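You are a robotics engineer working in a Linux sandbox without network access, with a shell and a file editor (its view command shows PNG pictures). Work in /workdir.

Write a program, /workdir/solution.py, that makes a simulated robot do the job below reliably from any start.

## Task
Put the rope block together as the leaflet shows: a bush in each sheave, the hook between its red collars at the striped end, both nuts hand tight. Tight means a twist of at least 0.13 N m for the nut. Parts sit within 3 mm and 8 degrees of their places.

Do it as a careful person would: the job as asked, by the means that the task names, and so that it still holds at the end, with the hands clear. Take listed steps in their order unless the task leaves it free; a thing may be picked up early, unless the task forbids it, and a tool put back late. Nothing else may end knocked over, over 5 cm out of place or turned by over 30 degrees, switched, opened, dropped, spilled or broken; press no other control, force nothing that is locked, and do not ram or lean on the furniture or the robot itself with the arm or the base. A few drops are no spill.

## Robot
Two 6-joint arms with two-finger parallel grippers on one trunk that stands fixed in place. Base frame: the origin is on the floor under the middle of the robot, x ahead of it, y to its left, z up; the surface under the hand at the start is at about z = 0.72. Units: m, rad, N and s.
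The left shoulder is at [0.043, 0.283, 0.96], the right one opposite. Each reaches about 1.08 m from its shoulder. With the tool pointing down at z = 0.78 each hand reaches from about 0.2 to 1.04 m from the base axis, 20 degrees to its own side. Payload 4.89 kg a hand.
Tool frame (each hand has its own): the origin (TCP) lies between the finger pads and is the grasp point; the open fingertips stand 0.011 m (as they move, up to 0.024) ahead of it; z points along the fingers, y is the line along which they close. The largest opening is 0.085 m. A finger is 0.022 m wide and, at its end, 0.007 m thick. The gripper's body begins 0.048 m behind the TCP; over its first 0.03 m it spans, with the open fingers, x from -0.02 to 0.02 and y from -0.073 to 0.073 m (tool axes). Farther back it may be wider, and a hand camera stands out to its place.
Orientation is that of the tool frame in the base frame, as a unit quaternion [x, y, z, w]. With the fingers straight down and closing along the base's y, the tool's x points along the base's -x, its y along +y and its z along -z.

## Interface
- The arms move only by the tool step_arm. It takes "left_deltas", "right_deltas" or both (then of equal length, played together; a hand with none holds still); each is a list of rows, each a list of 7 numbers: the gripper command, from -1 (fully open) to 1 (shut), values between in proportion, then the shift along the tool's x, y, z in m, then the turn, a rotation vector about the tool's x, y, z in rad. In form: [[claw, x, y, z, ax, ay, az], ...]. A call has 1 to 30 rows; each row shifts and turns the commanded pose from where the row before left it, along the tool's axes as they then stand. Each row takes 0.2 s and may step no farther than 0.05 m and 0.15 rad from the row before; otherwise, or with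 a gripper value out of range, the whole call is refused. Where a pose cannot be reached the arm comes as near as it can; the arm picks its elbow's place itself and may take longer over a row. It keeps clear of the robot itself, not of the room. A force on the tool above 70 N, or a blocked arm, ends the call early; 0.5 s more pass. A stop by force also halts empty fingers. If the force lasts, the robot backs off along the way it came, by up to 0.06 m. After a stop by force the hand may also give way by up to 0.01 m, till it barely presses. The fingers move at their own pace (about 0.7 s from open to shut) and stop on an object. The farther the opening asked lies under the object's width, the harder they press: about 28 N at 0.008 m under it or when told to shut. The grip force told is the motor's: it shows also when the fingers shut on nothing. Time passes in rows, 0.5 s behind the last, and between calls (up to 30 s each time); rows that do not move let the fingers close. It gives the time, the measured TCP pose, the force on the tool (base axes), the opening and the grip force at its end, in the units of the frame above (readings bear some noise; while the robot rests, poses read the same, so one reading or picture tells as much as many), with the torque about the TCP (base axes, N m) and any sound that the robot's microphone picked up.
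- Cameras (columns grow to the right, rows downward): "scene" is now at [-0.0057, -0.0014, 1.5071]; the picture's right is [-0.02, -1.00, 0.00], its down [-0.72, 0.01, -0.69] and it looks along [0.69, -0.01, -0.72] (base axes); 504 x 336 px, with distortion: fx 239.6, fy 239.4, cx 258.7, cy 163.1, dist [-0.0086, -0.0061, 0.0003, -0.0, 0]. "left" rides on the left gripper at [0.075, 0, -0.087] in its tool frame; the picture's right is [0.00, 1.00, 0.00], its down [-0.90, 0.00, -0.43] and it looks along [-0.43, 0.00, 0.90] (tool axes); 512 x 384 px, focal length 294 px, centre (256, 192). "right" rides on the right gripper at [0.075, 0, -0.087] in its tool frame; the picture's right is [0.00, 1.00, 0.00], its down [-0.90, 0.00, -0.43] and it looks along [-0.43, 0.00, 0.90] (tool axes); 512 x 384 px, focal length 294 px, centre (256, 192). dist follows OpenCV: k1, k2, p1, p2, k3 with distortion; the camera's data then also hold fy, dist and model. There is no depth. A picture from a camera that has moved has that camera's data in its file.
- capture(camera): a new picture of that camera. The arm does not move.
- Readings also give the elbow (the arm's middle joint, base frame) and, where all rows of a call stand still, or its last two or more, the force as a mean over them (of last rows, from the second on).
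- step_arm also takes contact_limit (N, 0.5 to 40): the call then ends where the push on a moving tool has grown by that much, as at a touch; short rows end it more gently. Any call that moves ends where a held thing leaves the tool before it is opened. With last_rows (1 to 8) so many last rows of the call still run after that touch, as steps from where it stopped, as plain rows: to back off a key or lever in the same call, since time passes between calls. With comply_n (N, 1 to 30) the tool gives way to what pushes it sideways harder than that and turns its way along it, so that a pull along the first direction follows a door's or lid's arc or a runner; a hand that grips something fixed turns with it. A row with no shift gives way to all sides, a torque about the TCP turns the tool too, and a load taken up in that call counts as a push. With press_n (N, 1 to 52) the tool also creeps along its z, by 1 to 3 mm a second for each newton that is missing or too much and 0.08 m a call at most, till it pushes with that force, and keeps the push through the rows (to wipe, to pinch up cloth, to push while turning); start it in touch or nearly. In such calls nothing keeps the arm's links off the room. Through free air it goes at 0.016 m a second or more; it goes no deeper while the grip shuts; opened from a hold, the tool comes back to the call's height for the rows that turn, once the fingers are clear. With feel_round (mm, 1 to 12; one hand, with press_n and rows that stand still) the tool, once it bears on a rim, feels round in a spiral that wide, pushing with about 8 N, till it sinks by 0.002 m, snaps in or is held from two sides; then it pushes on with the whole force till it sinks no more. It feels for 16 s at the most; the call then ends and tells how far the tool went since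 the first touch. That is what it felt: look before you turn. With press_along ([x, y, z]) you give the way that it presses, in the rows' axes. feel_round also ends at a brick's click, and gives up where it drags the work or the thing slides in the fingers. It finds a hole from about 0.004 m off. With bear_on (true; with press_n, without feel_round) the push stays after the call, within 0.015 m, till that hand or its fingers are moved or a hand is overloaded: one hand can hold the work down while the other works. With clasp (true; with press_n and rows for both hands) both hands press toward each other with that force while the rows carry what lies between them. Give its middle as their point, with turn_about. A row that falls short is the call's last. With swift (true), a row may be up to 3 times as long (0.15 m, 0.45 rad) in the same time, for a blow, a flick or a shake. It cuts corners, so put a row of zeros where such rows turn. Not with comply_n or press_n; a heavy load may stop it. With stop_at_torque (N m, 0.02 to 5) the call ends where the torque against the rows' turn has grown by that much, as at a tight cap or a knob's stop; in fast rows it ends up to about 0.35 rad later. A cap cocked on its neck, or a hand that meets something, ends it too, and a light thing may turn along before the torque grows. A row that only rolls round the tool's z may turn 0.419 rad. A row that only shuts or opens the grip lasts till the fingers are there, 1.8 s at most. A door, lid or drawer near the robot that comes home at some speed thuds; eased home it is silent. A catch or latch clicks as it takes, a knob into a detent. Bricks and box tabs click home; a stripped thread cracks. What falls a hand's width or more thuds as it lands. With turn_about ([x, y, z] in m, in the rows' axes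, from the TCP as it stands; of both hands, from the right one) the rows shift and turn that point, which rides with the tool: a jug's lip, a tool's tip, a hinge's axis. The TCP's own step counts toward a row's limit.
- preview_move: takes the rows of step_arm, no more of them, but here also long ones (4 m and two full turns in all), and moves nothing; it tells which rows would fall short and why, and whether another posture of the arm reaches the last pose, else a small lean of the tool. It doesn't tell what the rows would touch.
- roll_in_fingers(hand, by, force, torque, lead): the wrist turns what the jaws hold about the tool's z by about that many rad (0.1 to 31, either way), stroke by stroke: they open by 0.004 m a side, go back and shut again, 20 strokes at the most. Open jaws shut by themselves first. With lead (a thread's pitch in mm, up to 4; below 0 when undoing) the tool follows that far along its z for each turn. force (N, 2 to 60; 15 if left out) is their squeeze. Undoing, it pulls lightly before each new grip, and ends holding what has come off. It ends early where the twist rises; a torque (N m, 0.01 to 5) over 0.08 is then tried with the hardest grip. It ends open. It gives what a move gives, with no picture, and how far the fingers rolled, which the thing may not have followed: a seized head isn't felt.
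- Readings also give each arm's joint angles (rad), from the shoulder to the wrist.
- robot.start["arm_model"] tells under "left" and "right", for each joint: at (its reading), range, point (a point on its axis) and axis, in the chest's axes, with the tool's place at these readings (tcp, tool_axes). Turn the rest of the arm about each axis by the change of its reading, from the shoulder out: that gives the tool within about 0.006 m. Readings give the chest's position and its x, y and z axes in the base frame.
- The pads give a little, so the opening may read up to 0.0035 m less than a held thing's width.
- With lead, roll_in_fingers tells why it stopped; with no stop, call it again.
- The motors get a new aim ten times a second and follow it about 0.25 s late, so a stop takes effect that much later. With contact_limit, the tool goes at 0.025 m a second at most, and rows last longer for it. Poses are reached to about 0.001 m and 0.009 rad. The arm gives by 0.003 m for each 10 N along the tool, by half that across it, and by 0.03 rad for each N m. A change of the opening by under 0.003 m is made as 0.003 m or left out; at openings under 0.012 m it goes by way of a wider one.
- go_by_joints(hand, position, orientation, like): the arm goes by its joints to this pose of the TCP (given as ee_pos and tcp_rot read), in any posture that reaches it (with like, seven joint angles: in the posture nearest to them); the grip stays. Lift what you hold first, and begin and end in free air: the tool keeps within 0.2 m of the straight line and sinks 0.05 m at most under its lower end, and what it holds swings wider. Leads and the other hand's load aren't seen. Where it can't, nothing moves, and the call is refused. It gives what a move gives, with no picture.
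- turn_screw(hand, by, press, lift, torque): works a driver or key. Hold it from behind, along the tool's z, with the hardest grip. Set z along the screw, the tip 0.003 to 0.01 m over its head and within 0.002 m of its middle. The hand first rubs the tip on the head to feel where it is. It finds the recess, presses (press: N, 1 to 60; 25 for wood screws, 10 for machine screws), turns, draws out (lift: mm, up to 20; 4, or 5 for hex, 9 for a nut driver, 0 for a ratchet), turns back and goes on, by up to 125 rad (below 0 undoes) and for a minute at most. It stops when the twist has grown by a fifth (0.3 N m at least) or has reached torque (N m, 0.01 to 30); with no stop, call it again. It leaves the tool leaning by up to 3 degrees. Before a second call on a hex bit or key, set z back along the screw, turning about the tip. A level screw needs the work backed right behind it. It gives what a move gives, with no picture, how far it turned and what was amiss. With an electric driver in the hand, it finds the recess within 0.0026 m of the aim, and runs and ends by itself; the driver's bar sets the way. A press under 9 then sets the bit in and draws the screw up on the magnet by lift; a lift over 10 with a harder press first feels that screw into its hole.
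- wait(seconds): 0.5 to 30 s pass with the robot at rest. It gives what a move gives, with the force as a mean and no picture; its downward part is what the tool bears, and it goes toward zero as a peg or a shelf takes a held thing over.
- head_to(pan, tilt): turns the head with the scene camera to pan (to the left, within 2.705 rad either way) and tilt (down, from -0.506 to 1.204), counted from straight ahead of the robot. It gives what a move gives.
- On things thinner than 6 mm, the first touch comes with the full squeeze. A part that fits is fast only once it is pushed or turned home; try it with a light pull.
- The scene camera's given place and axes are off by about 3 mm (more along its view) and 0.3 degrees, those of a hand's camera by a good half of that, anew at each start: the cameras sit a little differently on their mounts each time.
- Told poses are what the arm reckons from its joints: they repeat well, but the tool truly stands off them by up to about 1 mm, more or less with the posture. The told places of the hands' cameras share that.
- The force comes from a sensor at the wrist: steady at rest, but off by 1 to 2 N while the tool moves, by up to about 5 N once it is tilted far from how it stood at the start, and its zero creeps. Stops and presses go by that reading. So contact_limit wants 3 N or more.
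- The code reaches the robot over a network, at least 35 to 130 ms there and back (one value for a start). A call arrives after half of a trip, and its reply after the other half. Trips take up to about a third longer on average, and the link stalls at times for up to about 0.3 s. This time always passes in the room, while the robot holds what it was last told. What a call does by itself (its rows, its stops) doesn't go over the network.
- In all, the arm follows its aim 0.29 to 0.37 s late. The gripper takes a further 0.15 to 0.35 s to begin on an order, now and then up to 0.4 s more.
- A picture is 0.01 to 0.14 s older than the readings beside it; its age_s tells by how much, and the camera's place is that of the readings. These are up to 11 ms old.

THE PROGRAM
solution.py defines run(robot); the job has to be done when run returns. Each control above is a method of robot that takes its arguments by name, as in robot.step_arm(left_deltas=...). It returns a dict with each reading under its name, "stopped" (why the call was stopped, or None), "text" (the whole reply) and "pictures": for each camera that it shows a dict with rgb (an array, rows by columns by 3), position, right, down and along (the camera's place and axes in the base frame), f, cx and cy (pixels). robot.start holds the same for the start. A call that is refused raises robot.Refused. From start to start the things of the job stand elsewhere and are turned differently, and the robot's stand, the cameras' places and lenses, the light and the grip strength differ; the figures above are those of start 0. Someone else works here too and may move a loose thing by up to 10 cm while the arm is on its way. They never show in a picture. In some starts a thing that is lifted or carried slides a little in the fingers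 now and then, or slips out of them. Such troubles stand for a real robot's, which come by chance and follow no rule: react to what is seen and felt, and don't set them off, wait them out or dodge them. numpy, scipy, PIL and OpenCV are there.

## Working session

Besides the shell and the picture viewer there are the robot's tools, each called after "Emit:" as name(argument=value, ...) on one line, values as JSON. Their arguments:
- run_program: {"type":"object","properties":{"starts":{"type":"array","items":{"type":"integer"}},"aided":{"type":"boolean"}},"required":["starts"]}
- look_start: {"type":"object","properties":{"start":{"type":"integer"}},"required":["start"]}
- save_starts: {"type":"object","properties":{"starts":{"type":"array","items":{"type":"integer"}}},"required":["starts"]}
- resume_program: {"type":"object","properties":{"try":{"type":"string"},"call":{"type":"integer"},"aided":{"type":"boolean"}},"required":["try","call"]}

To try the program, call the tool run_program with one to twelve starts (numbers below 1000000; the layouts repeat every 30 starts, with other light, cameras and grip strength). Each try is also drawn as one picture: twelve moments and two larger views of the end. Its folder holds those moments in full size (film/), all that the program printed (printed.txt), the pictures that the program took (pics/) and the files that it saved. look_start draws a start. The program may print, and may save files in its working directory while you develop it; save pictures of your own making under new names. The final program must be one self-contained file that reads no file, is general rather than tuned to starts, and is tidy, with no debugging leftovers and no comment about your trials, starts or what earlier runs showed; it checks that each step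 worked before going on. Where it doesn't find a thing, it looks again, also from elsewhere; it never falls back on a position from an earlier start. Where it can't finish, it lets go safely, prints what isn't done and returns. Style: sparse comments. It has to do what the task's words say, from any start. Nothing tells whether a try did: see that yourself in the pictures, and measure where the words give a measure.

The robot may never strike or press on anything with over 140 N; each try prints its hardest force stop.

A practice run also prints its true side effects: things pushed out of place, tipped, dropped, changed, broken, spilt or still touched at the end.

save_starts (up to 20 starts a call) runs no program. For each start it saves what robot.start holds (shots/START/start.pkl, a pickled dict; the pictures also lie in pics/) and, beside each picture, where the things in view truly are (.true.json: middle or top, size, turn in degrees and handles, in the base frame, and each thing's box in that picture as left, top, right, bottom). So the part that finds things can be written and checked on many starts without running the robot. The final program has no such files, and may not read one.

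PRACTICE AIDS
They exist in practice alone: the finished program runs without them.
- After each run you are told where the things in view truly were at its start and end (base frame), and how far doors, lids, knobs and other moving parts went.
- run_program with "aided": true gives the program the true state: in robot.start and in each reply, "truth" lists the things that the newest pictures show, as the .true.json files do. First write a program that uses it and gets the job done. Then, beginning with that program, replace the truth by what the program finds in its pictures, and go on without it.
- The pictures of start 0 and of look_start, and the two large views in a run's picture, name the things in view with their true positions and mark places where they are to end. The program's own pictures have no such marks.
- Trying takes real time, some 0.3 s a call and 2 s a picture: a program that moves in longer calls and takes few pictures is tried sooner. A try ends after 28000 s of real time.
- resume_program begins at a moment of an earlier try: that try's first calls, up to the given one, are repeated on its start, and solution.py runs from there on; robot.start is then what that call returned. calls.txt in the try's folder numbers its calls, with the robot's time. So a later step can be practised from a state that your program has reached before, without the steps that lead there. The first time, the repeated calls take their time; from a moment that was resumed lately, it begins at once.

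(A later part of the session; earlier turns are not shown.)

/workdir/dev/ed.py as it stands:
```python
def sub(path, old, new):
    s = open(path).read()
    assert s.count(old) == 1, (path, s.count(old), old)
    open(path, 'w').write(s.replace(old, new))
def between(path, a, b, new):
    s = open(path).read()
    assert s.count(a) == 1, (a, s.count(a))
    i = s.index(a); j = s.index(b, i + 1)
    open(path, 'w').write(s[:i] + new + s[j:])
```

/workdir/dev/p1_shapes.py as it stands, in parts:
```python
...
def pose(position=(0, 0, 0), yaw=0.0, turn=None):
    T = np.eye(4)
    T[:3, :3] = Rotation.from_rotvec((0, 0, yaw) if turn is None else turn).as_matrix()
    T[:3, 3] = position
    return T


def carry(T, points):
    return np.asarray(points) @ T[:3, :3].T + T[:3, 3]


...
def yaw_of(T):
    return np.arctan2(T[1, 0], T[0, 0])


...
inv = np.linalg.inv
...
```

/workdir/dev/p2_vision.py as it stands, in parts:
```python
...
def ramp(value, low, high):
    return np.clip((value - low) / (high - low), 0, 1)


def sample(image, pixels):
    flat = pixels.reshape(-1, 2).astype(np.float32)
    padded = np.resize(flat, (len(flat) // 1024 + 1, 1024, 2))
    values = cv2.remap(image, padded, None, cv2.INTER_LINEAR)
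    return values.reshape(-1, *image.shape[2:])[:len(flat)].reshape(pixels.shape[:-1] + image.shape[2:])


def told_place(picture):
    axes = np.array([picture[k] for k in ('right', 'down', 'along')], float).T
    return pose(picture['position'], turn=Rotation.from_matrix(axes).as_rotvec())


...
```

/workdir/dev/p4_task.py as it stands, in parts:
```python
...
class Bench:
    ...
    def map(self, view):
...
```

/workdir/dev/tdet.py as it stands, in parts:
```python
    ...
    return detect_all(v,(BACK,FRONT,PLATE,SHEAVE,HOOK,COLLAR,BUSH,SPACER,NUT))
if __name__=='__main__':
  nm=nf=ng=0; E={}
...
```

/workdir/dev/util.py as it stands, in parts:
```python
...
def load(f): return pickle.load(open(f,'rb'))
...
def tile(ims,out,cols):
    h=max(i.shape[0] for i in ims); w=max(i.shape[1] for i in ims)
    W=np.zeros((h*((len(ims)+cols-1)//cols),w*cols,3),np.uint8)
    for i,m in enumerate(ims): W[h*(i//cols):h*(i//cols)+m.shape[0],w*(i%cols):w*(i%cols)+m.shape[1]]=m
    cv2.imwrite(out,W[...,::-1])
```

View /tmp/sc.png

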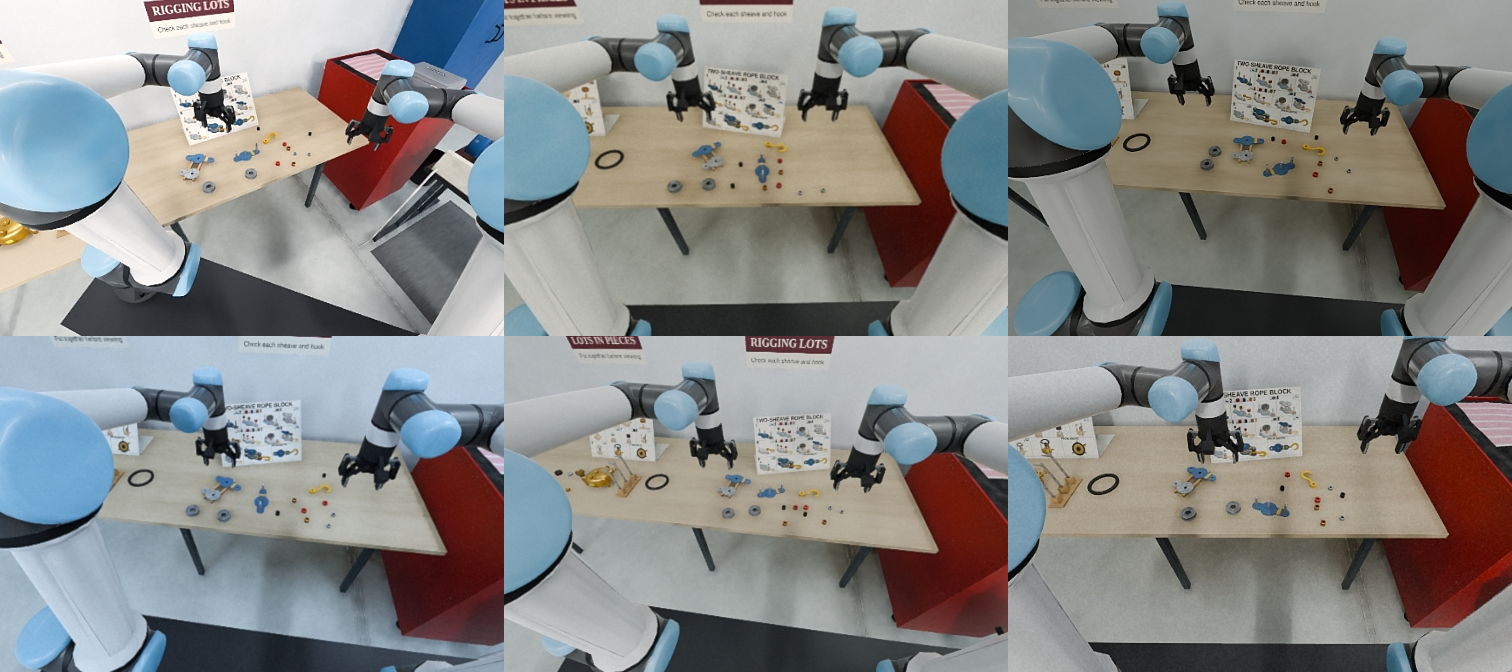

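```bash
cd /workdir/dev && python3 - <<'E'
import pickle,json,numpy as np
d=pickle.load(open('../shots/12/start.pkl','rb'))
print(d.keys()); p=d['pictures']['scene']; print({k:(v if k!='rgb' else v.shape) for k,v in p.items()})
t=json.load(open('../shots/12/pics/000_scene.true.json')); print(type(t)); 
for x in (t if isinstance(t,list) else t['things']): print(x['name'],x['centre'],x.get('yaw'),x.get('size'))
print(d['left_ee_pos'],d['right_ee_pos'],d['left_tcp_rot'],d['right_tcp_rot'])
for s in range(30):
    d=pickle.load(open(f'../shots/{s}/start.pkl','rb')); p=d['pictures']['scene']
    g=p['position']+np.array(p['along'])*(0.72-p['position'][2])/p['along'][2]
    t=json.load(open(f'../shots/{s}/pics/000_scene.true.json')); t=t if isinstance(t,list) else t['things']
    P=np.array([x['centre'] for x in t if x['name'] in('back cheek','front cheek','middle plate','hook','bronze bush','long spacer','hook collar','nut','sheave')])
    L=[(np.round(x['centre'],2).tolist(),x.get('yaw')) for x in t if 'leaf' in x['name']]
    print(s,np.round(g[:2],3),len(P),np.round(P[:,:2].mean(0)-g[:2],3),np.round(P[:,:2].min(0)-g[:2],2),np.round(P[:,:2].max(0)-g[:2],2),L,np.round(d['left_ee_pos'],2),np.round(d['right_ee_pos'],2))
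E
```

```text
dict_keys(['stopped', 'text', 't', 'left_ee_pos', 'left_tcp_rot', 'left_wrist_force', 'left_torque', 'left_finger_gap', 'left_grasp_force', 'left_joint angles', 'left_elbow', 'right_ee_pos', 'right_tcp_rot', 'right_wrist_force', 'right_torque', 'right_finger_gap', 'right_grasp_force', 'right_joint angles', 'right_elbow', 'chest position', 'chest axes', 'head pan, tilt', 'pictures', 'arm_model'])
{'position': array([-0.0103,  0.0247,  1.5062]), 'right': array([ 0.3108, -0.9505,  0.    ]), 'down': array([-0.6952, -0.2274, -0.6819]), 'along': array([ 0.6481,  0.212 , -0.7314]), 'f': 213.2, 'cx': 258.7, 'cy': 163.1, 'fy': 213.0, 'dist': array([-0.0086, -0.0061,  0.0003, -0.    ,  0.    ]), 'model': 'radial', 'age_s': 0.04, 'rgb': (336, 504, 3)}
<class 'dict'>
back cheek [0.716, 0.325, 0.75] -43.0 [0.15, 0.066, 0.06]
middle plate [0.505, 0.539, 0.736] -81.0 [0.1, 0.066, 0.004]
front cheek [0.607, 0.536, 0.736] -81.0 [0.15, 0.066, 0.004]
sheave [0.6, 0.261, 0.728] 145.0 [0.057, 0.057, 0.016]
bronze bush [0.728, 0.081, 0.728] -75.0 [0.019, 0.019, 0.017]
long spacer [0.941, 0.336, 0.728] 104.0 [0.017, 0.018, 0.017]
hook collar [0.709, 0.157, 0.726] -36.0 [0.023, 0.024, 0.012]
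sheave [0.466, 0.416, 0.728] -55.0 [0.057, 0.057, 0.016]
bronze bush [0.831, 0.13, 0.728] -62.0 [0.019, 0.019, 0.017]
hook collar [0.86, 0.158, 0.726] -48.0 [0.023, 0.024, 0.012]
hook [0.886, 0.246, 0.727] -24.0 [0.112, 0.061, 0.019]
nut [0.804, 0.088, 0.725] -79.0 [0.017, 0.02, 0.011]
nut [0.822, 0.018, 0.725] -22.0 [0.017, 0.02, 0.011]
plate rest [0.556, 0.537, 0.727] -81.0 [0.054, 0.17, 0.014]
[0.5302, 0.3611, 1.0344] [0.6764, -0.1614, 0.9753] [0.0, 1.0, 0.0, 0.0] [0.0, 1.0, 0.0, 0.0]
0 [ 0.746 -0.014] 14 [-0.059  0.042] [-0.16 -0.25] [0.11 0.37] [] [0.66 0.21 1.04] [ 0.62 -0.19  1.07]
1 [0.681 0.125] 14 [ 0.028 -0.1  ] [-0.11 -0.39] [0.14 0.21] [] [0.65 0.22 1.  ] [ 0.65 -0.33  0.97]
2 [ 0.697 -0.069] 14 [-0.016 -0.028] [-0.1  -0.34] [0.11 0.35] [] [0.64 0.09 0.98] [ 0.55 -0.42  1.02]
3 [0.688 0.024] 14 [ 0.043 -0.122] [-0.11 -0.36] [0.17 0.22] [] [0.63 0.16 1.05] [ 0.52 -0.34  1.06]
4 [0.685 0.036] 14 [ 0.009 -0.095] [-0.13 -0.38] [0.17 0.27] [([1.03, -0.07, 0.85], -70.0)] [0.6  0.14 1.03] [ 0.72 -0.35  0.98]
5 [0.702 0.06 ] 14 [ 0.04  -0.089] [-0.13 -0.36] [0.18 0.26] [] [0.69 0.31 1.03] [ 0.65 -0.26  0.97]
6 [ 0.982 -0.069] 14 [-0.29  -0.059] [-0.41 -0.33] [-0.16  0.28] [] [0.53 0.18 1.02] [ 0.53 -0.37  0.99]
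7 [ 0.698 -0.027] 14 [ 0.    -0.023] [-0.12 -0.32] [0.14 0.34] [([1.03, -0.08, 0.85], -103.0)] [0.54 0.16 1.05] [ 0.73 -0.32  0.99]
8 [ 0.683 -0.081] 14 [ 0.037 -0.002] [-0.09 -0.31] [0.17 0.38] [] [0.6  0.23 1.  ] [ 0.55 -0.31  0.97]
9 [0.699 0.053] 14 [ 0.006 -0.074] [-0.13 -0.35] [0.16 0.34] [] [0.51 0.22 1.06] [ 0.64 -0.36  1.05]
10 [0.736 0.03 ] 14 [-0.014 -0.12 ] [-0.13 -0.39] [0.12 0.3 ] [] [0.62 0.19 1.06] [ 0.68 -0.43  0.99]
11 [0.697 0.192] 14 [ 0.019 -0.072] [-0.1  -0.37] [0.12 0.23] [] [0.57 0.33 1.04] [ 0.53 -0.18  1.03]
12 [0.686 0.253] 13 [0.042 0.001] [-0.22 -0.23] [0.25 0.29] [] [0.53 0.36 1.03] [ 0.68 -0.16  0.98]
13 [0.665 0.106] 14 [ 0.025 -0.107] [-0.1  -0.32] [0.16 0.21] [] [0.53 0.18 1.02] [ 0.57 -0.23  1.01]
14 [ 0.664 -0.007] 14 [ 0.016 -0.035] [-0.09 -0.33] [0.16 0.34] [] [0.55 0.12 0.97] [ 0.52 -0.29  1.04]
15 [0.785 0.226] 14 [-0.101 -0.219] [-0.22 -0.5 ] [0.04 0.13] [] [0.66 0.31 1.06] [ 0.59 -0.23  1.06]
16 [0.751 0.008] 14 [-0.043 -0.01 ] [-0.17 -0.31] [0.1  0.32] [] [0.73 0.33 0.99] [ 0.61 -0.33  1.  ]
17 [ 0.683 -0.019] 14 [0.024 0.025] [-0.1  -0.22] [0.16 0.38] [] [0.66 0.25 1.07] [ 0.53 -0.18  1.05]
18 [0.716 0.058] 14 [ 0.003 -0.066] [-0.09 -0.34] [0.13 0.33] [] [0.53 0.19 1.04] [ 0.58 -0.21  1.06]
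19 [0.714 0.098] 14 [-0.015 -0.102] [-0.12 -0.33] [0.2  0.27] [] [0.62 0.22 0.99] [ 0.51 -0.22  1.05]
20 [0.69  0.166] 14 [ 0.017 -0.129] [-0.1  -0.35] [0.15 0.15] [] [0.54 0.17 1.06] [ 0.58 -0.24  0.97]
21 [0.727 0.103] 14 [-0.042 -0.016] [-0.15 -0.28] [0.13 0.33] [] [0.59 0.28 1.03] [ 0.68 -0.27  1.04]
22 [ 0.7  -0.02] 14 [-0.003 -0.098] [-0.14 -0.36] [0.19 0.25] [] [0.63 0.19 0.98] [ 0.66 -0.38  1.06]
23 [0.732 0.11 ] 14 [-0.034 -0.114] [-0.14 -0.38] [0.12 0.19] [] [0.55 0.24 1.06] [ 0.52 -0.2   1.03]
24 [0.72  0.026] 14 [-0.038 -0.106] [-0.14 -0.38] [0.09 0.28] [] [0.54 0.15 1.05] [ 0.68 -0.3   1.06]
25 [ 0.703 -0.042] 14 [ 0.008 -0.029] [-0.11 -0.3 ] [0.16 0.36] [([1.02, 0.11, 0.85], -88.0)] [0.69 0.22 0.99] [ 0.65 -0.41  1.06]
26 [ 0.681 -0.07 ] 14 [ 0.019 -0.021] [-0.1  -0.28] [0.18 0.39] [] [0.55 0.13 1.01] [ 0.67 -0.44  1.03]
27 [ 0.702 -0.001] 14 [ 0.008 -0.047] [-0.12 -0.3 ] [0.14 0.35] [] [0.58 0.14 1.02] [ 0.58 -0.31  1.06]
28 [ 0.629 -0.157] 14 [0.042 0.003] [-0.05 -0.28] [0.2  0.41] [([1.0, -0.02, 0.85], -86.0)] [0.64 0.06 1.  ] [ 0.64 -0.48  1.  ]
29 [0.748 0.105] 14 [-0.038 -0.036] [-0.16 -0.34] [0.14 0.31] [] [0.54 0.29 1.02] [ 0.61 -0.2   1.03]
```

```bash
cd /workdir/dev && cat > ttable.py <<'E'
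import pickle,json,numpy as np,cv2
from scipy import ndimage
from util import tile
def top(p,X,Y):
    P=np.dstack([X,Y,np.full(X.shape,0.72)])-p['position']
    z=np.maximum(P@p['along'],0.05)
    xy=np.dstack([P@p['right']/z,P@p['down']/z])
    r2=(xy**2).sum(2,keepdims=True); k=p.get('dist',np.zeros(5))
    xy=xy*(1+k[0]*r2+k[1]*r2**2)
    uv=(xy*(p['f'],p['fy'])+(p['cx']-.5,p['cy']-.5)).astype(np.float32)
    return cv2.remap(p['rgb'],uv,None,cv2.INTER_LINEAR)
if __name__=='__main__':
    ims=[]
    for s in range(30):
        d=pickle.load(open(f'../shots/{s}/start.pkl','rb')); p=d['pictures']['scene']
        Y,X=np.meshgrid(np.arange(0.9,-0.9,-0.006),np.arange(1.3,0.2,-0.006))
        im=top(p,X,Y).copy()
        cv2.putText(im,str(s),(5,20),0,0.7,(255,0,255),2)
        for x in (0.5,1.0): im[int((1.3-x)/0.006),::4]=(255,0,255)
        im[::4,150]=(255,0,255)
        ims.append(im)
    tile(ims,'/tmp/top.png',5)
E
python3 ttable.py
```

```text
(no output)
```

View /tmp/top.png

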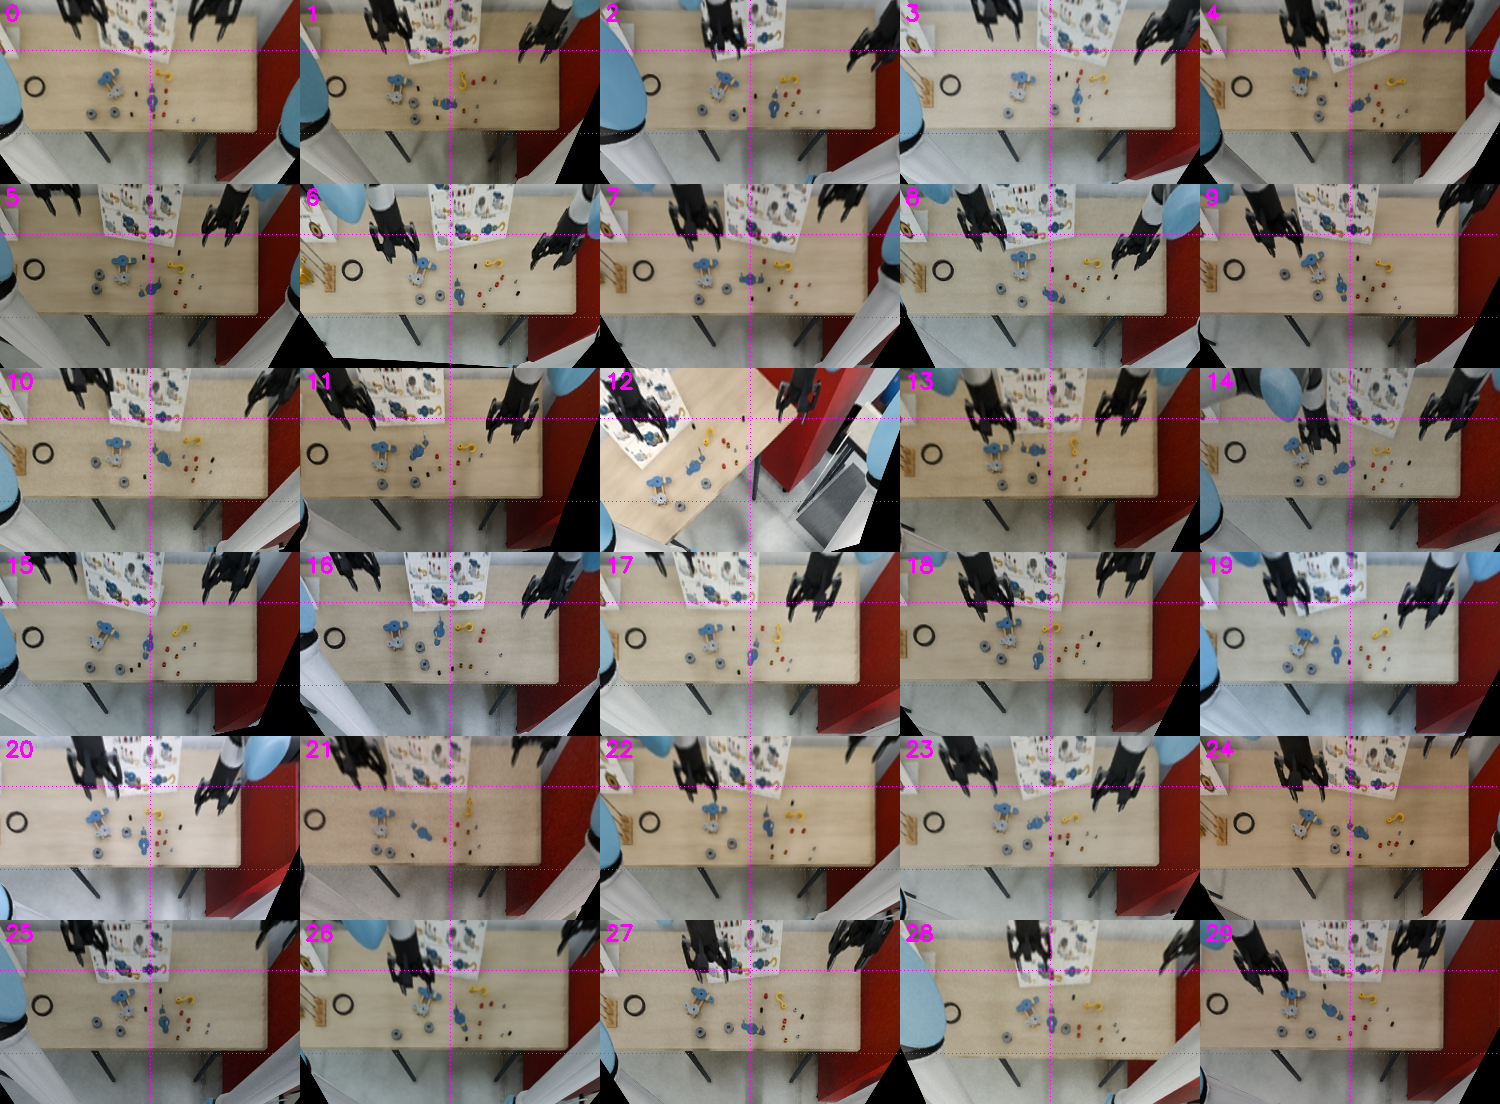

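```bash
cd /workdir/dev && cp p2_vision.py old/p2_v023.py; cp p4_task.py old/p4_v023.py; cp p3_hand.py old/p3_v023.py; cp p1_shapes.py old/p1_v023.py
cat > ttable2.py <<'E'
exec(open('p1_shapes.py').read()+open('p2_vision.py').read())
import pickle,json,time
TABLE=0.72
def find_table(picture):
    """The table's frame: x runs inward from its front edge, y along it from the middle of the parts."""
    place = told_place(picture)
    logs = np.log(cv2.GaussianBlur(np.asarray(picture['rgb'], np.float32), (0, 0), 0.8) + 8)
    warmth = logs[..., 0] - logs[..., 2]
    gaze = place[:3, 3] + place[:3, 2] * (TABLE - place[2, 3]) / place[2, 2]

    def from_above(frame, x, y):
        q = carry(inv(place) @ frame, np.dstack(np.meshgrid(y, x, [0.0]))[..., (1, 0, 2)])
        return sample(warmth, (picture['cx'], picture['cy']) + picture['f'] * q[..., :2] / q[..., 2:])

    x, y = np.arange(-0.6, 0.05, 0.01), np.arange(-0.6, 0.6, 0.005)
    edges = []
    for yaw in np.radians(np.arange(-70, 71)):
        top = from_above(pose(gaze, yaw), x, y)
        step = np.clip(top[2:] - top[:-2], -0.1, 0.1).mean(1)
        edges.append((step.max(), yaw, x[step.argmax() + 1]))
    merit, yaw, front = max(edges)
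    frame = pose(gaze, yaw) @ pose((front + 0.015, 0, 0))
    top = from_above(frame, np.arange(0.01, 0.45, 0.005), y)
    labels, _ = ndimage.label(np.abs(top - np.median(top)) > 0.4)
    rim = np.concatenate([labels[0], labels[-1], labels[:, 0], labels[:, -1]])
    spots = y[np.nonzero(~np.isin(labels, [0, *rim]))[1]]
    middle = np.percentile(spots, (3, 97)).mean() if len(spots) else 0.0
    others=max(e[0] for e in edges if abs(e[1]-yaw)>0.15)
    return frame @ pose((0, middle, 0)),merit,others,middle
for s in range(30):
    d=pickle.load(open(f'../shots/{s}/start.pkl','rb')); p=d['pictures']['scene']
    t0=time.time(); W,m,o,mid=find_table(p); dt=time.time()-t0
    t=json.load(open(f'../shots/{s}/pics/000_scene.true.json'))['things']
    P=carry(inv(W),np.array([x['centre'] for x in t if x['name'] in('back cheek','front cheek','middle plate','hook','bronze bush','long spacer','hook collar','nut','sheave')]))
    print(s,np.round(W[:2,3],3),'%.0f'%np.degrees(yaw_of(W)),'%.3f %.3f mid %.2f dt %.2f'%(m,o,mid,dt),np.round(P[:,:2].min(0),2),np.round(P[:,:2].max(0),2))
E
python3 ttable2.py
```

```text
0 [0.525 0.105] -2 0.079 0.027 mid 0.11 dt 0.07 [ 0.07 -0.36] [0.34 0.25]
1 [0.526 0.09 ] -1 0.081 0.037 mid -0.04 dt 0.07 [ 0.05 -0.35] [0.3  0.25]
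2 [ 0.533 -0.036] -2 0.069 0.042 mid 0.03 dt 0.07 [ 0.06 -0.37] [0.28 0.32]
3 [ 0.533 -0.054] 0 0.071 0.039 mid -0.08 dt 0.07 [ 0.04 -0.28] [0.33 0.3 ]
4 [0.52 0.02] -2 0.078 0.036 mid -0.02 dt 0.07 [ 0.04 -0.36] [0.33 0.29]
5 [0.525 0.019] -2 0.080 0.032 mid -0.05 dt 0.08 [ 0.05 -0.31] [0.37 0.31]
6 [ 0.528 -0.048] -1 0.074 0.038 mid 0.01 dt 0.08 [ 0.04 -0.35] [0.3  0.26]
7 [0.526 0.036] -2 0.071 0.051 mid 0.06 dt 0.07 [ 0.07 -0.38] [0.32 0.28]
8 [ 0.519 -0.031] -1 0.062 0.047 mid 0.05 dt 0.07 [ 0.07 -0.35] [0.33 0.33]
9 [0.523 0.031] -2 0.075 0.029 mid -0.03 dt 0.07 [ 0.06 -0.32] [0.34 0.37]
10 [ 0.53  -0.008] -2 0.077 0.027 mid -0.04 dt 0.07 [ 0.07 -0.35] [0.34 0.34]
11 [0.532 0.167] -1 0.085 0.028 mid -0.03 dt 0.07 [ 0.06 -0.35] [0.29 0.26]
12 [0.547 0.204] 43 0.051 0.051 mid 0.06 dt 0.07 [ 0.05 -0.32] [0.38 0.27]
13 [0.53  0.098] -1 0.082 0.032 mid -0.01 dt 0.07 [ 0.04 -0.31] [0.3  0.23]
14 [0.533 0.092] -2 0.063 0.047 mid 0.10 dt 0.07 [ 0.05 -0.43] [0.29 0.25]
15 [0.537 0.05 ] -1 0.088 0.056 mid -0.18 dt 0.07 [ 0.03 -0.32] [0.3  0.31]
16 [0.529 0.111] -2 0.070 0.031 mid 0.10 dt 0.07 [ 0.05 -0.4 ] [0.33 0.22]
17 [0.521 0.071] -2 0.061 0.039 mid 0.09 dt 0.07 [ 0.06 -0.3 ] [0.33 0.3 ]
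18 [0.542 0.081] -1 0.066 0.031 mid 0.02 dt 0.07 [ 0.09 -0.36] [0.3  0.31]
19 [0.528 0.052] -1 0.077 0.036 mid -0.05 dt 0.07 [ 0.07 -0.28] [0.39 0.32]
20 [ 0.195 -0.042] 0 0.074 0.033 mid -0.21 dt 0.07 [ 0.39 -0.14] [0.64 0.35]
21 [0.534 0.179] -1 0.075 0.033 mid 0.07 dt 0.07 [ 0.04 -0.35] [0.33 0.25]
22 [ 0.525 -0.015] -1 0.069 0.036 mid 0.00 dt 0.07 [ 0.04 -0.37] [0.37 0.25]
23 [0.527 0.086] -1 0.080 0.030 mid -0.03 dt 0.08 [ 0.06 -0.36] [0.32 0.22]
24 [ 0.524 -0.003] -1 0.091 0.028 mid -0.03 dt 0.07 [ 0.06 -0.35] [0.28 0.32]
25 [ 0.529 -0.003] -2 0.068 0.048 mid 0.03 dt 0.07 [ 0.07 -0.34] [0.34 0.33]
26 [ 0.528 -0.017] -2 0.061 0.051 mid 0.05 dt 0.07 [ 0.05 -0.33] [0.34 0.34]
27 [0.529 0.075] -2 0.058 0.032 mid 0.07 dt 0.07 [ 0.06 -0.37] [0.32 0.29]
28 [ 0.477 -0.046] -2 0.061 0.053 mid 0.11 dt 0.07 [ 0.1  -0.38] [0.36 0.31]
29 [0.534 0.142] -2 0.083 0.037 mid 0.03 dt 0.07 [ 0.05 -0.38] [0.35 0.27]
```

```bash
cd /workdir/dev && cat > ttable2.py <<'E'
exec(open('p1_shapes.py').read()+open('p2_vision.py').read())
import pickle,json,time
from util import tile
TABLE=0.72
def tones_of(rgb):
    logs = np.log(cv2.GaussianBlur(np.asarray(rgb, np.float32), (0, 0), 0.8) + 8)
    return np.dstack([logs[..., 0] - logs[..., 1], logs[..., 2] - logs[..., 1], logs.mean(2)])
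def commonest(colours):
    some = colours[::max(1, len(colours) // 300)]
    return some[np.argmax((np.abs(some[:, None] - some).sum(2) < 0.05).sum(1))]
def find_table(picture):
    """The table's frame: x runs inward from its front edge, y along it from the middle of the parts."""
    place, tone = told_place(picture), tones_of(picture['rgb'])[..., :2]
    gaze = place[:3, 3] + place[:3, 2] * (TABLE - place[2, 3]) / place[2, 2]

    def from_above(frame, x, y):
        q = carry(inv(place) @ frame, np.dstack(np.meshgrid(y, x, [0.0]))[..., (1, 0, 2)])
        return sample(tone, (picture['cx'], picture['cy']) + picture['f'] * q[..., :2] / q[..., 2:])

    x, y = np.arange(-0.65, 0.2, 0.01), np.arange(-0.6, 0.6, 0.005)
    near = from_above(pose(gaze), x[30:], y[40:-40]).reshape(-1, 2)
    warmth = near[:, 0] - near[:, 1]
    wood = commonest(near[warmth > np.median(warmth)])
    edges = []
    for yaw in np.radians(np.arange(-70, 71)):
        off = np.abs(from_above(pose(gaze, yaw), x, y) - wood).sum(2)
        step = np.correlate(ramp(-off, -0.1, -0.04).mean(1), [-1 / 5] * 5 + [1 / 15] * 15)
        edges.append((step.max(), yaw, x[step.argmax() + 5]))
    merit, yaw, front = max(edges)
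    frame = pose(gaze, yaw) @ pose((front + 0.01, 0, 0))
    labels, _ = ndimage.label(np.abs(from_above(frame, np.arange(0.01, 0.45, 0.005), y) - wood).sum(2) > 0.4)
    rim = np.concatenate([labels[0], labels[-1], labels[:, 0], labels[:, -1]])
    spots = y[np.nonzero(~np.isin(labels, [0, *rim]))[1]]
    middle = np.percentile(spots, (3, 97)).mean() if len(spots) else 0.0
    others=max(e[0] for e in edges if abs(e[1]-yaw)>0.2)
    global IM; IM=np.dstack([255*ramp(-np.abs(tone-wood).sum(2),-0.1,-0.04)]*3).astype(np.uint8)[::2,::2]
    return frame @ pose((0, middle, 0)),merit,others,middle
ims=[]
for s in range(30):
    d=pickle.load(open(f'../shots/{s}/start.pkl','rb')); p=d['pictures']['scene']
    t0=time.time(); W,m,o,mid=find_table(p); dt=time.time()-t0; ims.append(IM)
    t=json.load(open(f'../shots/{s}/pics/000_scene.true.json'))['things']
    P=carry(inv(W),np.array([x['centre'] for x in t if x['name'] in('back cheek','front cheek','middle plate','hook','bronze bush','long spacer','hook collar','nut','sheave')]))
    print(s,np.round(W[:2,3],3),'%.0f'%np.degrees(yaw_of(W)),'%.2f %.2f mid %.2f dt %.2f'%(m,o,mid,dt),np.round(P[:,:2].min(0),2),np.round(P[:,:2].max(0),2))
tile(ims,'/tmp/top.png',6)
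E
python3 ttable2.py
```

```text
0 [0.528 0.102] -1 0.66 0.42 mid 0.11 dt 0.33 [ 0.06 -0.36] [0.34 0.25]
1 [0.532 0.08 ] 1 0.69 0.45 mid -0.04 dt 0.30 [ 0.04 -0.35] [0.29 0.26]
2 [ 0.537 -0.039] -1 0.71 0.37 mid 0.03 dt 0.28 [ 0.06 -0.37] [0.27 0.32]
3 [ 0.538 -0.051] 0 0.69 0.47 mid -0.07 dt 0.28 [ 0.04 -0.28] [0.32 0.3 ]
4 [0.525 0.009] 0 0.68 0.43 mid -0.03 dt 0.36 [ 0.03 -0.35] [0.33 0.29]
5 [0.531 0.014] -1 0.72 0.42 mid -0.05 dt 0.35 [ 0.04 -0.31] [0.36 0.31]
6 [ 0.533 -0.046] -1 0.64 0.37 mid 0.02 dt 0.38 [ 0.04 -0.35] [0.29 0.26]
7 [0.528 0.03 ] 0 0.67 0.43 mid 0.06 dt 0.36 [ 0.05 -0.38] [0.31 0.28]
8 [ 0.533 -0.033] 0 0.67 0.43 mid 0.05 dt 0.34 [ 0.06 -0.36] [0.32 0.33]
9 [0.528 0.026] -1 0.67 0.41 mid -0.03 dt 0.29 [ 0.05 -0.32] [0.33 0.37]
10 [ 0.536 -0.018] 0 0.74 0.45 mid -0.05 dt 0.29 [ 0.07 -0.34] [0.32 0.35]
11 [0.527 0.168] -1 0.69 0.39 mid -0.03 dt 0.29 [ 0.07 -0.35] [0.29 0.26]
12 [0.561 0.208] 45 0.83 0.46 mid 0.06 dt 0.29 [ 0.03 -0.32] [0.36 0.27]
13 [0.525 0.099] -1 0.62 0.44 mid -0.01 dt 0.29 [ 0.05 -0.31] [0.3  0.23]
14 [0.544 0.083] 0 0.66 0.50 mid 0.09 dt 0.28 [ 0.03 -0.42] [0.28 0.25]
15 [0.532 0.053] -1 0.76 0.42 mid -0.18 dt 0.29 [ 0.04 -0.32] [0.3 0.3]
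16 [0.533 0.105] -1 0.79 0.40 mid 0.09 dt 0.29 [ 0.05 -0.4 ] [0.32 0.23]
17 [0.533 0.063] 0 0.72 0.48 mid 0.08 dt 0.28 [ 0.05 -0.3 ] [0.31 0.3 ]
18 [0.546 0.078] 0 0.71 0.45 mid 0.02 dt 0.27 [ 0.08 -0.36] [0.3  0.31]
19 [0.522 0.058] -2 0.79 0.39 mid -0.05 dt 0.26 [ 0.07 -0.28] [0.4  0.32]
20 [0.529 0.161] -1 0.74 0.40 mid -0.01 dt 0.26 [ 0.06 -0.34] [0.31 0.15]
21 [0.539 0.181] -1 0.64 0.45 mid 0.08 dt 0.27 [ 0.03 -0.36] [0.32 0.25]
22 [ 0.531 -0.012] -1 0.65 0.39 mid 0.00 dt 0.28 [ 0.04 -0.37] [0.36 0.25]
23 [0.532 0.088] -1 0.74 0.42 mid -0.03 dt 0.26 [ 0.06 -0.36] [0.31 0.22]
24 [ 0.53  -0.009] 0 0.59 0.40 mid -0.03 dt 0.27 [ 0.05 -0.35] [0.28 0.32]
25 [ 0.534 -0.008] -1 0.69 0.42 mid 0.03 dt 0.30 [ 0.06 -0.33] [0.33 0.33]
26 [ 0.541 -0.019] 0 0.71 0.41 mid 0.05 dt 0.33 [ 0.04 -0.33] [0.32 0.34]
27 [0.483 0.104] -7 0.57 0.55 mid 0.08 dt 0.31 [ 0.11 -0.37] [0.38 0.28]
28 [ 0.48  -0.049] -1 0.73 0.43 mid 0.10 dt 0.32 [ 0.1  -0.38] [0.35 0.31]
29 [0.538 0.137] -1 0.76 0.41 mid 0.03 dt 0.28 [ 0.05 -0.38] [0.35 0.27]
```

View /tmp/top.png

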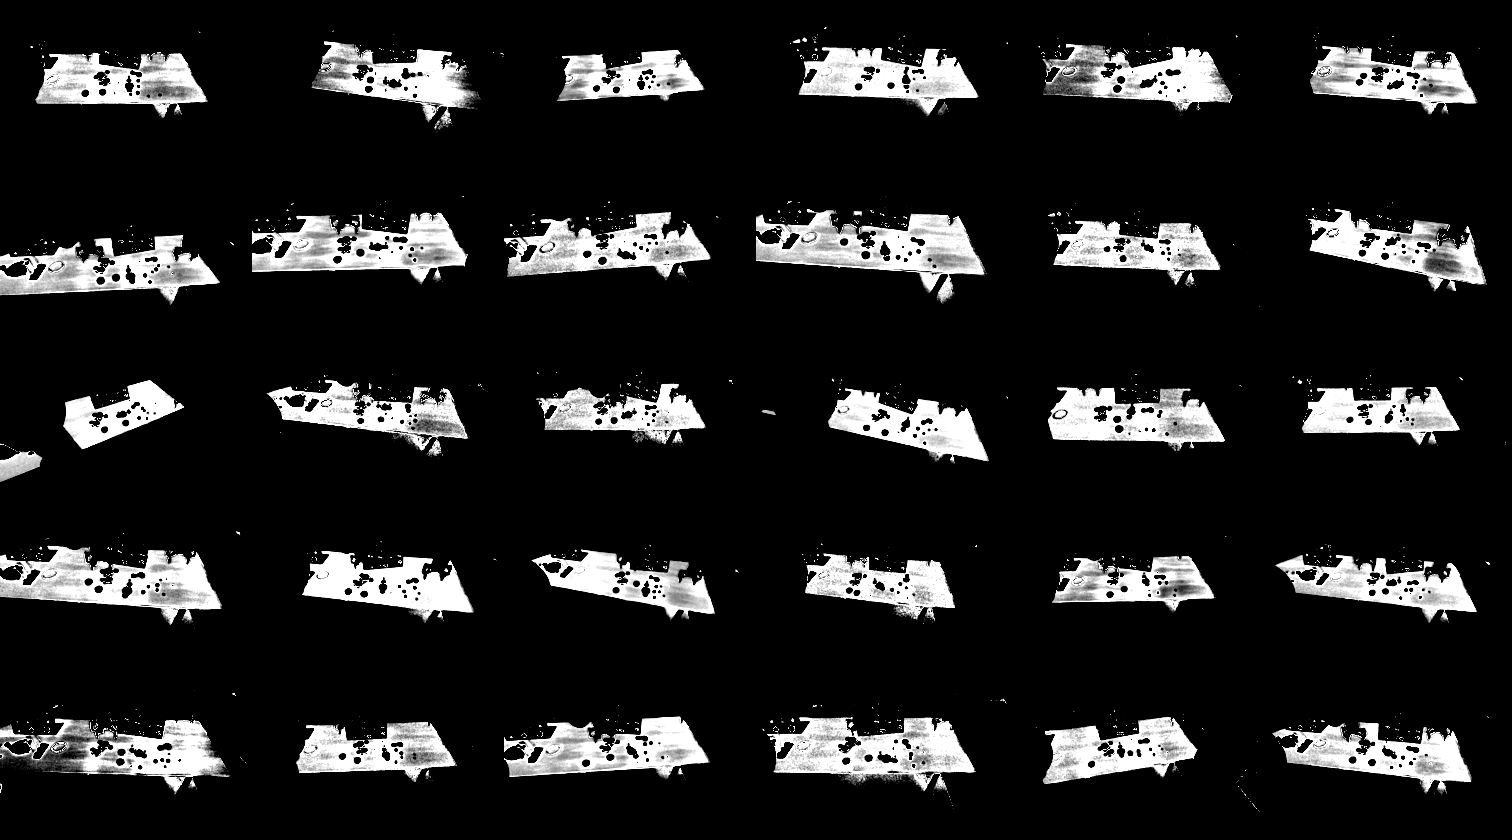

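Emit:
save_starts(starts=[1002,1032,1062,1092,1017,1047,1077,1010,1040,1004,1034,1011,1014,996,1026,1018,1003,993,1007,1009])

```text
shots/1002: start.pkl, pics/000_scene.true.json, pics/000_right.true.json, pics/000_left.true.json
shots/1032: start.pkl, pics/000_scene.true.json, pics/000_right.true.json, pics/000_left.true.json
shots/1062: start.pkl, pics/000_scene.true.json, pics/000_right.true.json, pics/000_left.true.json
shots/1092: start.pkl, pics/000_scene.true.json, pics/000_right.true.json, pics/000_left.true.json
shots/1017: start.pkl, pics/000_scene.true.json, pics/000_right.true.json, pics/000_left.true.json
shots/1047: start.pkl, pics/000_scene.true.json, pics/000_right.true.json, pics/000_left.true.json
shots/1077: start.pkl, pics/000_scene.true.json, pics/000_right.true.json, pics/000_left.true.json
shots/1010: start.pkl, pics/000_scene.true.json, pics/000_right.true.json, pics/000_left.true.json
shots/1040: start.pkl, pics/000_scene.true.json, pics/000_right.true.json, pics/000_left.true.json
shots/1004: start.pkl, pics/000_scene.true.json, pics/000_right.true.json, pics/000_left.true.json
shots/1034: start.pkl, pics/000_scene.true.json, pics/000_right.true.json, pics/000_left.true.json
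shots/1011: start.pkl, pics/000_scene.true.json, pics/000_right.true.json, pics/000_left.true.json
shots/1014: start.pkl, pics/000_scene.true.json, pics/000_right.true.json, pics/000_left.true.json
shots/996: start.pkl, pics/000_scene.true.json, pics/000_right.true.json, pics/000_left.true.json
shots/1026: start.pkl, pics/000_scene.true.json, pics/000_right.true.json, pics/000_left.true.json
shots/1018: start.pkl, pics/000_scene.true.json, pics/000_right.true.json, pics/000_left.true.json
shots/1003: start.pkl, pics/000_scene.true.json, pics/000_right.true.json, pics/000_left.true.json
shots/993: start.pkl, pics/000_scene.true.json, pics/000_right.true.json, pics/000_left.true.json
shots/1007: start.pkl, pics/000_scene.true.json, pics/000_right.true.json, pics/000_left.true.json
shots/1009: start.pkl, pics/000_scene.true.json, pics/000_right.true.json, pics/000_left.true.json
```

```bash
cd /workdir/dev && python3 - <<'E'
from ed import *
f='ttable2.py'
sub(f,"tones_of(picture['rgb'])[..., :2]","tones_of(picture['rgb']) * np.float32((1, 1, 0.15))")
sub(f,"y[40:-40]).reshape(-1, 2)","y[40:-40]).reshape(-1, 3)")
sub(f,"ramp(-off, -0.1, -0.04)","ramp(-off, -0.14, -0.06)")
sub(f,"sum(2),-0.1,-0.04)","sum(2),-0.14,-0.06)")
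sub(f,"for s in range(30):","import os\nfor s in sorted(map(int,os.listdir('../shots'))):")
sub(f,"> 0.4)","> 0.45)")
E
python3 ttable2.py
```

```text
0 [0.528 0.102] -1 0.85 0.41 mid 0.11 dt 0.16 [ 0.06 -0.36] [0.34 0.25]
1 [0.532 0.08 ] 1 0.84 0.39 mid -0.04 dt 0.16 [ 0.04 -0.35] [0.29 0.26]
2 [ 0.537 -0.045] 0 0.84 0.39 mid 0.02 dt 0.15 [ 0.06 -0.36] [0.27 0.33]
3 [ 0.538 -0.054] 0 0.82 0.42 mid -0.08 dt 0.15 [ 0.04 -0.28] [0.32 0.3 ]
4 [0.525 0.014] -1 0.84 0.44 mid -0.02 dt 0.18 [ 0.03 -0.35] [0.33 0.29]
5 [0.531 0.015] -1 0.89 0.40 mid -0.05 dt 0.17 [ 0.04 -0.31] [0.36 0.31]
6 [ 0.532 -0.056] 1 0.85 0.41 mid 0.02 dt 0.17 [ 0.04 -0.34] [0.29 0.26]
7 [0.528 0.029] 0 0.89 0.41 mid 0.06 dt 0.17 [ 0.05 -0.38] [0.31 0.28]
8 [ 0.533 -0.096] 0 0.88 0.42 mid -0.01 dt 0.17 [ 0.06 -0.29] [0.32 0.39]
9 [0.529 0.023] 0 0.88 0.39 mid -0.03 dt 0.18 [ 0.04 -0.32] [0.33 0.37]
10 [ 0.536 -0.02 ] 0 0.92 0.39 mid -0.05 dt 0.17 [ 0.07 -0.34] [0.32 0.35]
11 [0.537 0.161] 0 0.88 0.37 mid -0.03 dt 0.17 [ 0.06 -0.34] [0.28 0.26]
12 [0.561 0.208] 45 0.83 0.47 mid 0.06 dt 0.19 [ 0.03 -0.32] [0.36 0.27]
13 [0.535 0.095] 0 0.82 0.40 mid -0.01 dt 0.18 [ 0.03 -0.31] [0.29 0.23]
14 [0.544 0.08 ] 0 0.88 0.43 mid 0.09 dt 0.18 [ 0.03 -0.42] [0.28 0.25]
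15 [0.536 0.048] 0 0.85 0.42 mid -0.18 dt 0.17 [ 0.03 -0.32] [0.29 0.31]
16 [0.531 0.101] 0 0.93 0.41 mid 0.09 dt 0.17 [ 0.05 -0.4 ] [0.32 0.23]
17 [0.533 0.063] 0 0.89 0.42 mid 0.08 dt 0.17 [ 0.05 -0.3 ] [0.31 0.3 ]
18 [0.546 0.076] 0 0.90 0.41 mid 0.02 dt 0.20 [ 0.08 -0.36] [0.3  0.31]
19 [0.534 0.048] 0 0.89 0.40 mid -0.05 dt 0.19 [ 0.06 -0.28] [0.38 0.32]
20 [0.53  0.033] 0 0.90 0.39 mid -0.13 dt 0.22 [ 0.06 -0.22] [0.31 0.28]
21 [0.539 0.181] -1 0.87 0.47 mid 0.08 dt 0.18 [ 0.03 -0.36] [0.32 0.25]
22 [ 0.53 -0.02] 0 0.84 0.36 mid 0.00 dt 0.19 [ 0.03 -0.36] [0.36 0.25]
23 [0.532 0.083] 0 0.92 0.41 mid -0.03 dt 0.21 [ 0.06 -0.36] [0.32 0.22]
24 [ 0.53  -0.011] 0 0.82 0.42 mid -0.04 dt 0.18 [ 0.05 -0.35] [0.28 0.32]
25 [ 0.533 -0.013] 0 0.87 0.40 mid 0.03 dt 0.18 [ 0.06 -0.33] [0.33 0.33]
26 [ 0.541 -0.025] 0 0.90 0.42 mid 0.05 dt 0.18 [ 0.04 -0.32] [0.32 0.35]
27 [0.532 0.067] 0 0.82 0.40 mid 0.07 dt 0.18 [ 0.05 -0.37] [0.31 0.29]
28 [ 0.48  -0.052] -1 0.84 0.46 mid 0.10 dt 0.24 [ 0.1  -0.38] [0.35 0.31]
29 [0.538 0.136] -1 0.89 0.44 mid 0.03 dt 0.17 [ 0.05 -0.37] [0.35 0.28]
993 [ 0.529 -0.049] -1 0.90 0.43 mid -0.11 dt 0.18 [ 0.05 -0.28] [0.33 0.3 ]
996 [ 0.534 -0.091] 0 0.84 0.38 mid -0.07 dt 0.18 [ 0.04 -0.31] [0.29 0.3 ]
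1002 [0.553 0.198] 45 0.71 0.49 mid -0.06 dt 0.17 [ 0.04 -0.42] [0.37 0.27]
1003 [0.528 0.079] 1 0.78 0.43 mid 0.06 dt 0.17 [ 0.04 -0.3 ] [0.29 0.24]
1004 [0.533 0.09 ] 0 0.86 0.38 mid 0.11 dt 0.17 [ 0.04 -0.43] [0.29 0.24]
1007 [0.532 0.065] 0 0.87 0.42 mid 0.05 dt 0.16 [ 0.07 -0.3 ] [0.31 0.3 ]
1009 [0.537 0.05 ] 0 0.89 0.41 mid -0.02 dt 0.17 [ 0.06 -0.28] [0.38 0.32]
1010 [0.535 0.153] -1 0.89 0.43 mid 0.02 dt 0.18 [ 0.06 -0.33] [0.3  0.16]
1011 [0.534 0.124] 0 0.91 0.41 mid -0.03 dt 0.16 [ 0.04 -0.3 ] [0.32 0.31]
1014 [ 0.532 -0.002] 0 0.90 0.41 mid 0.05 dt 0.16 [ 0.05 -0.36] [0.28 0.31]
1017 [0.524 0.073] -1 0.82 0.45 mid -0.03 dt 0.16 [ 0.06 -0.37] [0.32 0.28]
1018 [ 0.483 -0.058] 0 0.91 0.40 mid 0.04 dt 0.15 [ 0.1  -0.38] [0.3  0.31]
1026 [ 0.533 -0.117] -1 0.84 0.40 mid -0.10 dt 0.15 [ 0.04 -0.28] [0.29 0.33]
1032 [0.561 0.196] 45 0.58 0.46 mid -0.13 dt 0.16 [ 0.04 -0.41] [0.37 0.28]
1034 [0.537 0.087] 0 0.90 0.42 mid -0.05 dt 0.15 [ 0.03 -0.43] [0.29 0.25]
1040 [0.521 0.155] -1 0.87 0.47 mid 0.04 dt 0.21 [ 0.07 -0.33] [0.32 0.16]
1047 [0.528 0.071] 1 0.81 0.41 mid 0.03 dt 0.17 [ 0.05 -0.37] [0.31 0.28]
1062 [0.562 0.188] 45 0.69 0.43 mid -0.16 dt 0.16 [ 0.04 -0.41] [0.37 0.29]
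1077 [0.529 0.027] -1 0.86 0.45 mid -0.07 dt 0.17 [ 0.05 -0.32] [0.3  0.33]
1092 [0.56  0.196] 46 0.68 0.44 mid -0.06 dt 0.18 [ 0.03 -0.42] [0.37 0.28]
```

```bash
cd /workdir/dev && python3 - <<'E'
import json,pickle,numpy as np
for s in (1002,1032):
    t=json.load(open(f'../shots/{s}/pics/000_scene.true.json'))['things']
    for x in t:
        c=np.array(x['centre']); out=[]
        for sh in ((0.043,0.283,0.96),(0.043,-0.283,0.96)):
            w=c+(0,0,0.242+0.016)-np.array(sh); o=np.sqrt(w[0]**2+w[1]**2-0.134**2)-0.1; out.append(round(0.8-np.hypot(o,w[2]),3))
        print(x['name'],x['centre'],x['yaw'],out)
    print()
d=pickle.load(open('../shots/1002/start.pkl','rb'))
np.set_printoptions(precision=3,suppress=True)
for k,v in d['arm_model']['left'].items(): print(k,np.array(v))
E
python3 -c "
import cv2
im=cv2.imread('/workdir/shots/1002/pics/000_scene.png'); cv2.imwrite('/tmp/sc.png',cv2.resize(im,None,fx=2.5,fy=2.5,interpolation=cv2.INTER_CUBIC))"
```

```text
back cheek [0.716, 0.325, 0.75] -43.0 [np.float64(0.237), np.float64(0.002)]
middle plate [0.505, 0.539, 0.736] -81.0 [np.float64(0.388), np.float64(-0.034)]
front cheek [0.607, 0.536, 0.736] -81.0 [np.float64(0.295), np.float64(-0.086)]
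sheave [0.6, 0.261, 0.728] 145.0 [np.float64(0.358), np.float64(0.133)]
bronze bush [0.728, 0.081, 0.728] -75.0 [np.float64(0.198), np.float64(0.135)]
long spacer [0.941, 0.336, 0.728] 104.0 [np.float64(0.01), np.float64(-0.183)]
hook collar [0.709, 0.157, 0.726] -36.0 [np.float64(0.235), np.float64(0.113)]
sheave [0.466, 0.416, 0.728] -55.0 [np.float64(0.476), np.float64(0.094)]
bronze bush [0.831, 0.13, 0.728] -62.0 [np.float64(0.108), np.float64(0.02)]
long spacer [0.989, 0.04, 0.728] -83.0 [np.float64(-0.068), np.float64(-0.091)]
hook collar [0.86, 0.158, 0.726] -48.0 [np.float64(0.084), np.float64(-0.019)]
hook [0.886, 0.246, 0.727] -24.0 [np.float64(0.066), np.float64(-0.087)]
nut [0.804, 0.088, 0.725] -79.0 [np.float64(0.126), np.float64(0.064)]
nut [0.822, 0.018, 0.725] -22.0 [np.float64(0.088), np.float64(0.075)]
plate rest [0.556, 0.537, 0.727] -81.0 [np.float64(0.343), np.float64(-0.058)]
leaflet [0.904, 0.565, 0.853] -45.0 [np.float64(-0.01), np.float64(-0.311)]

back cheek [0.716, 0.325, 0.75] -43.0 [np.float64(0.237), np.float64(0.002)]
middle plate [0.505, 0.539, 0.736] -81.0 [np.float64(0.388), np.float64(-0.034)]
front cheek [0.607, 0.536, 0.736] -81.0 [np.float64(0.295), np.float64(-0.086)]
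sheave [0.6, 0.261, 0.728] 145.0 [np.float64(0.358), np.float64(0.133)]
bronze bush [0.728, 0.081, 0.728] -75.0 [np.float64(0.198), np.float64(0.135)]
long spacer [0.941, 0.336, 0.728] 104.0 [np.float64(0.01), np.float64(-0.183)]
hook collar [0.709, 0.157, 0.726] -36.0 [np.float64(0.235), np.float64(0.113)]
sheave [0.466, 0.416, 0.728] -55.0 [np.float64(0.476), np.float64(0.094)]
bronze bush [0.831, 0.13, 0.728] -62.0 [np.float64(0.108), np.float64(0.02)]
long spacer [0.989, 0.04, 0.728] -83.0 [np.float64(-0.068), np.float64(-0.091)]
hook [0.886, 0.246, 0.727] -24.0 [np.float64(0.066), np.float64(-0.087)]
nut [0.804, 0.088, 0.725] -79.0 [np.float64(0.126), np.float64(0.064)]
nut [0.822, 0.018, 0.725] -22.0 [np.float64(0.088), np.float64(0.075)]
plate rest [0.556, 0.537, 0.727] -81.0 [np.float64(0.343), np.float64(-0.058)]

at [-0.424  0.017  0.     1.99   2.007  1.574 -0.426]
range [[-2.967  2.967]
 [-1.658  1.955]
 [ 0.     0.   ]
 [ 0.035  2.862]
 [-1.152  4.765]
 [-2.967  2.967]
 [-3.054  3.054]]
point [[0.06  0.42  0.   ]
 [0.117 0.294 0.   ]
 [0.117 0.294 0.   ]
 [0.069 0.416 0.425]
 [0.393 0.563 0.259]
 [0.445 0.447 0.259]
 [0.536 0.488 0.16 ]]
axis [[ 0.     0.    -1.   ]
 [-0.412  0.911  0.   ]
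 [ 0.     0.     0.   ]
 [-0.412  0.911  0.   ]
 [ 0.412 -0.911  0.   ]
 [ 0.911  0.412  0.001]
 [ 0.001 -0.003  1.   ]]
slides [False False False False False False False]
tcp [0.536 0.489 0.018]
tool_axes [[-1.     0.002  0.001]
 [ 0.002  1.     0.003]
 [-0.001  0.003 -1.   ]]
```

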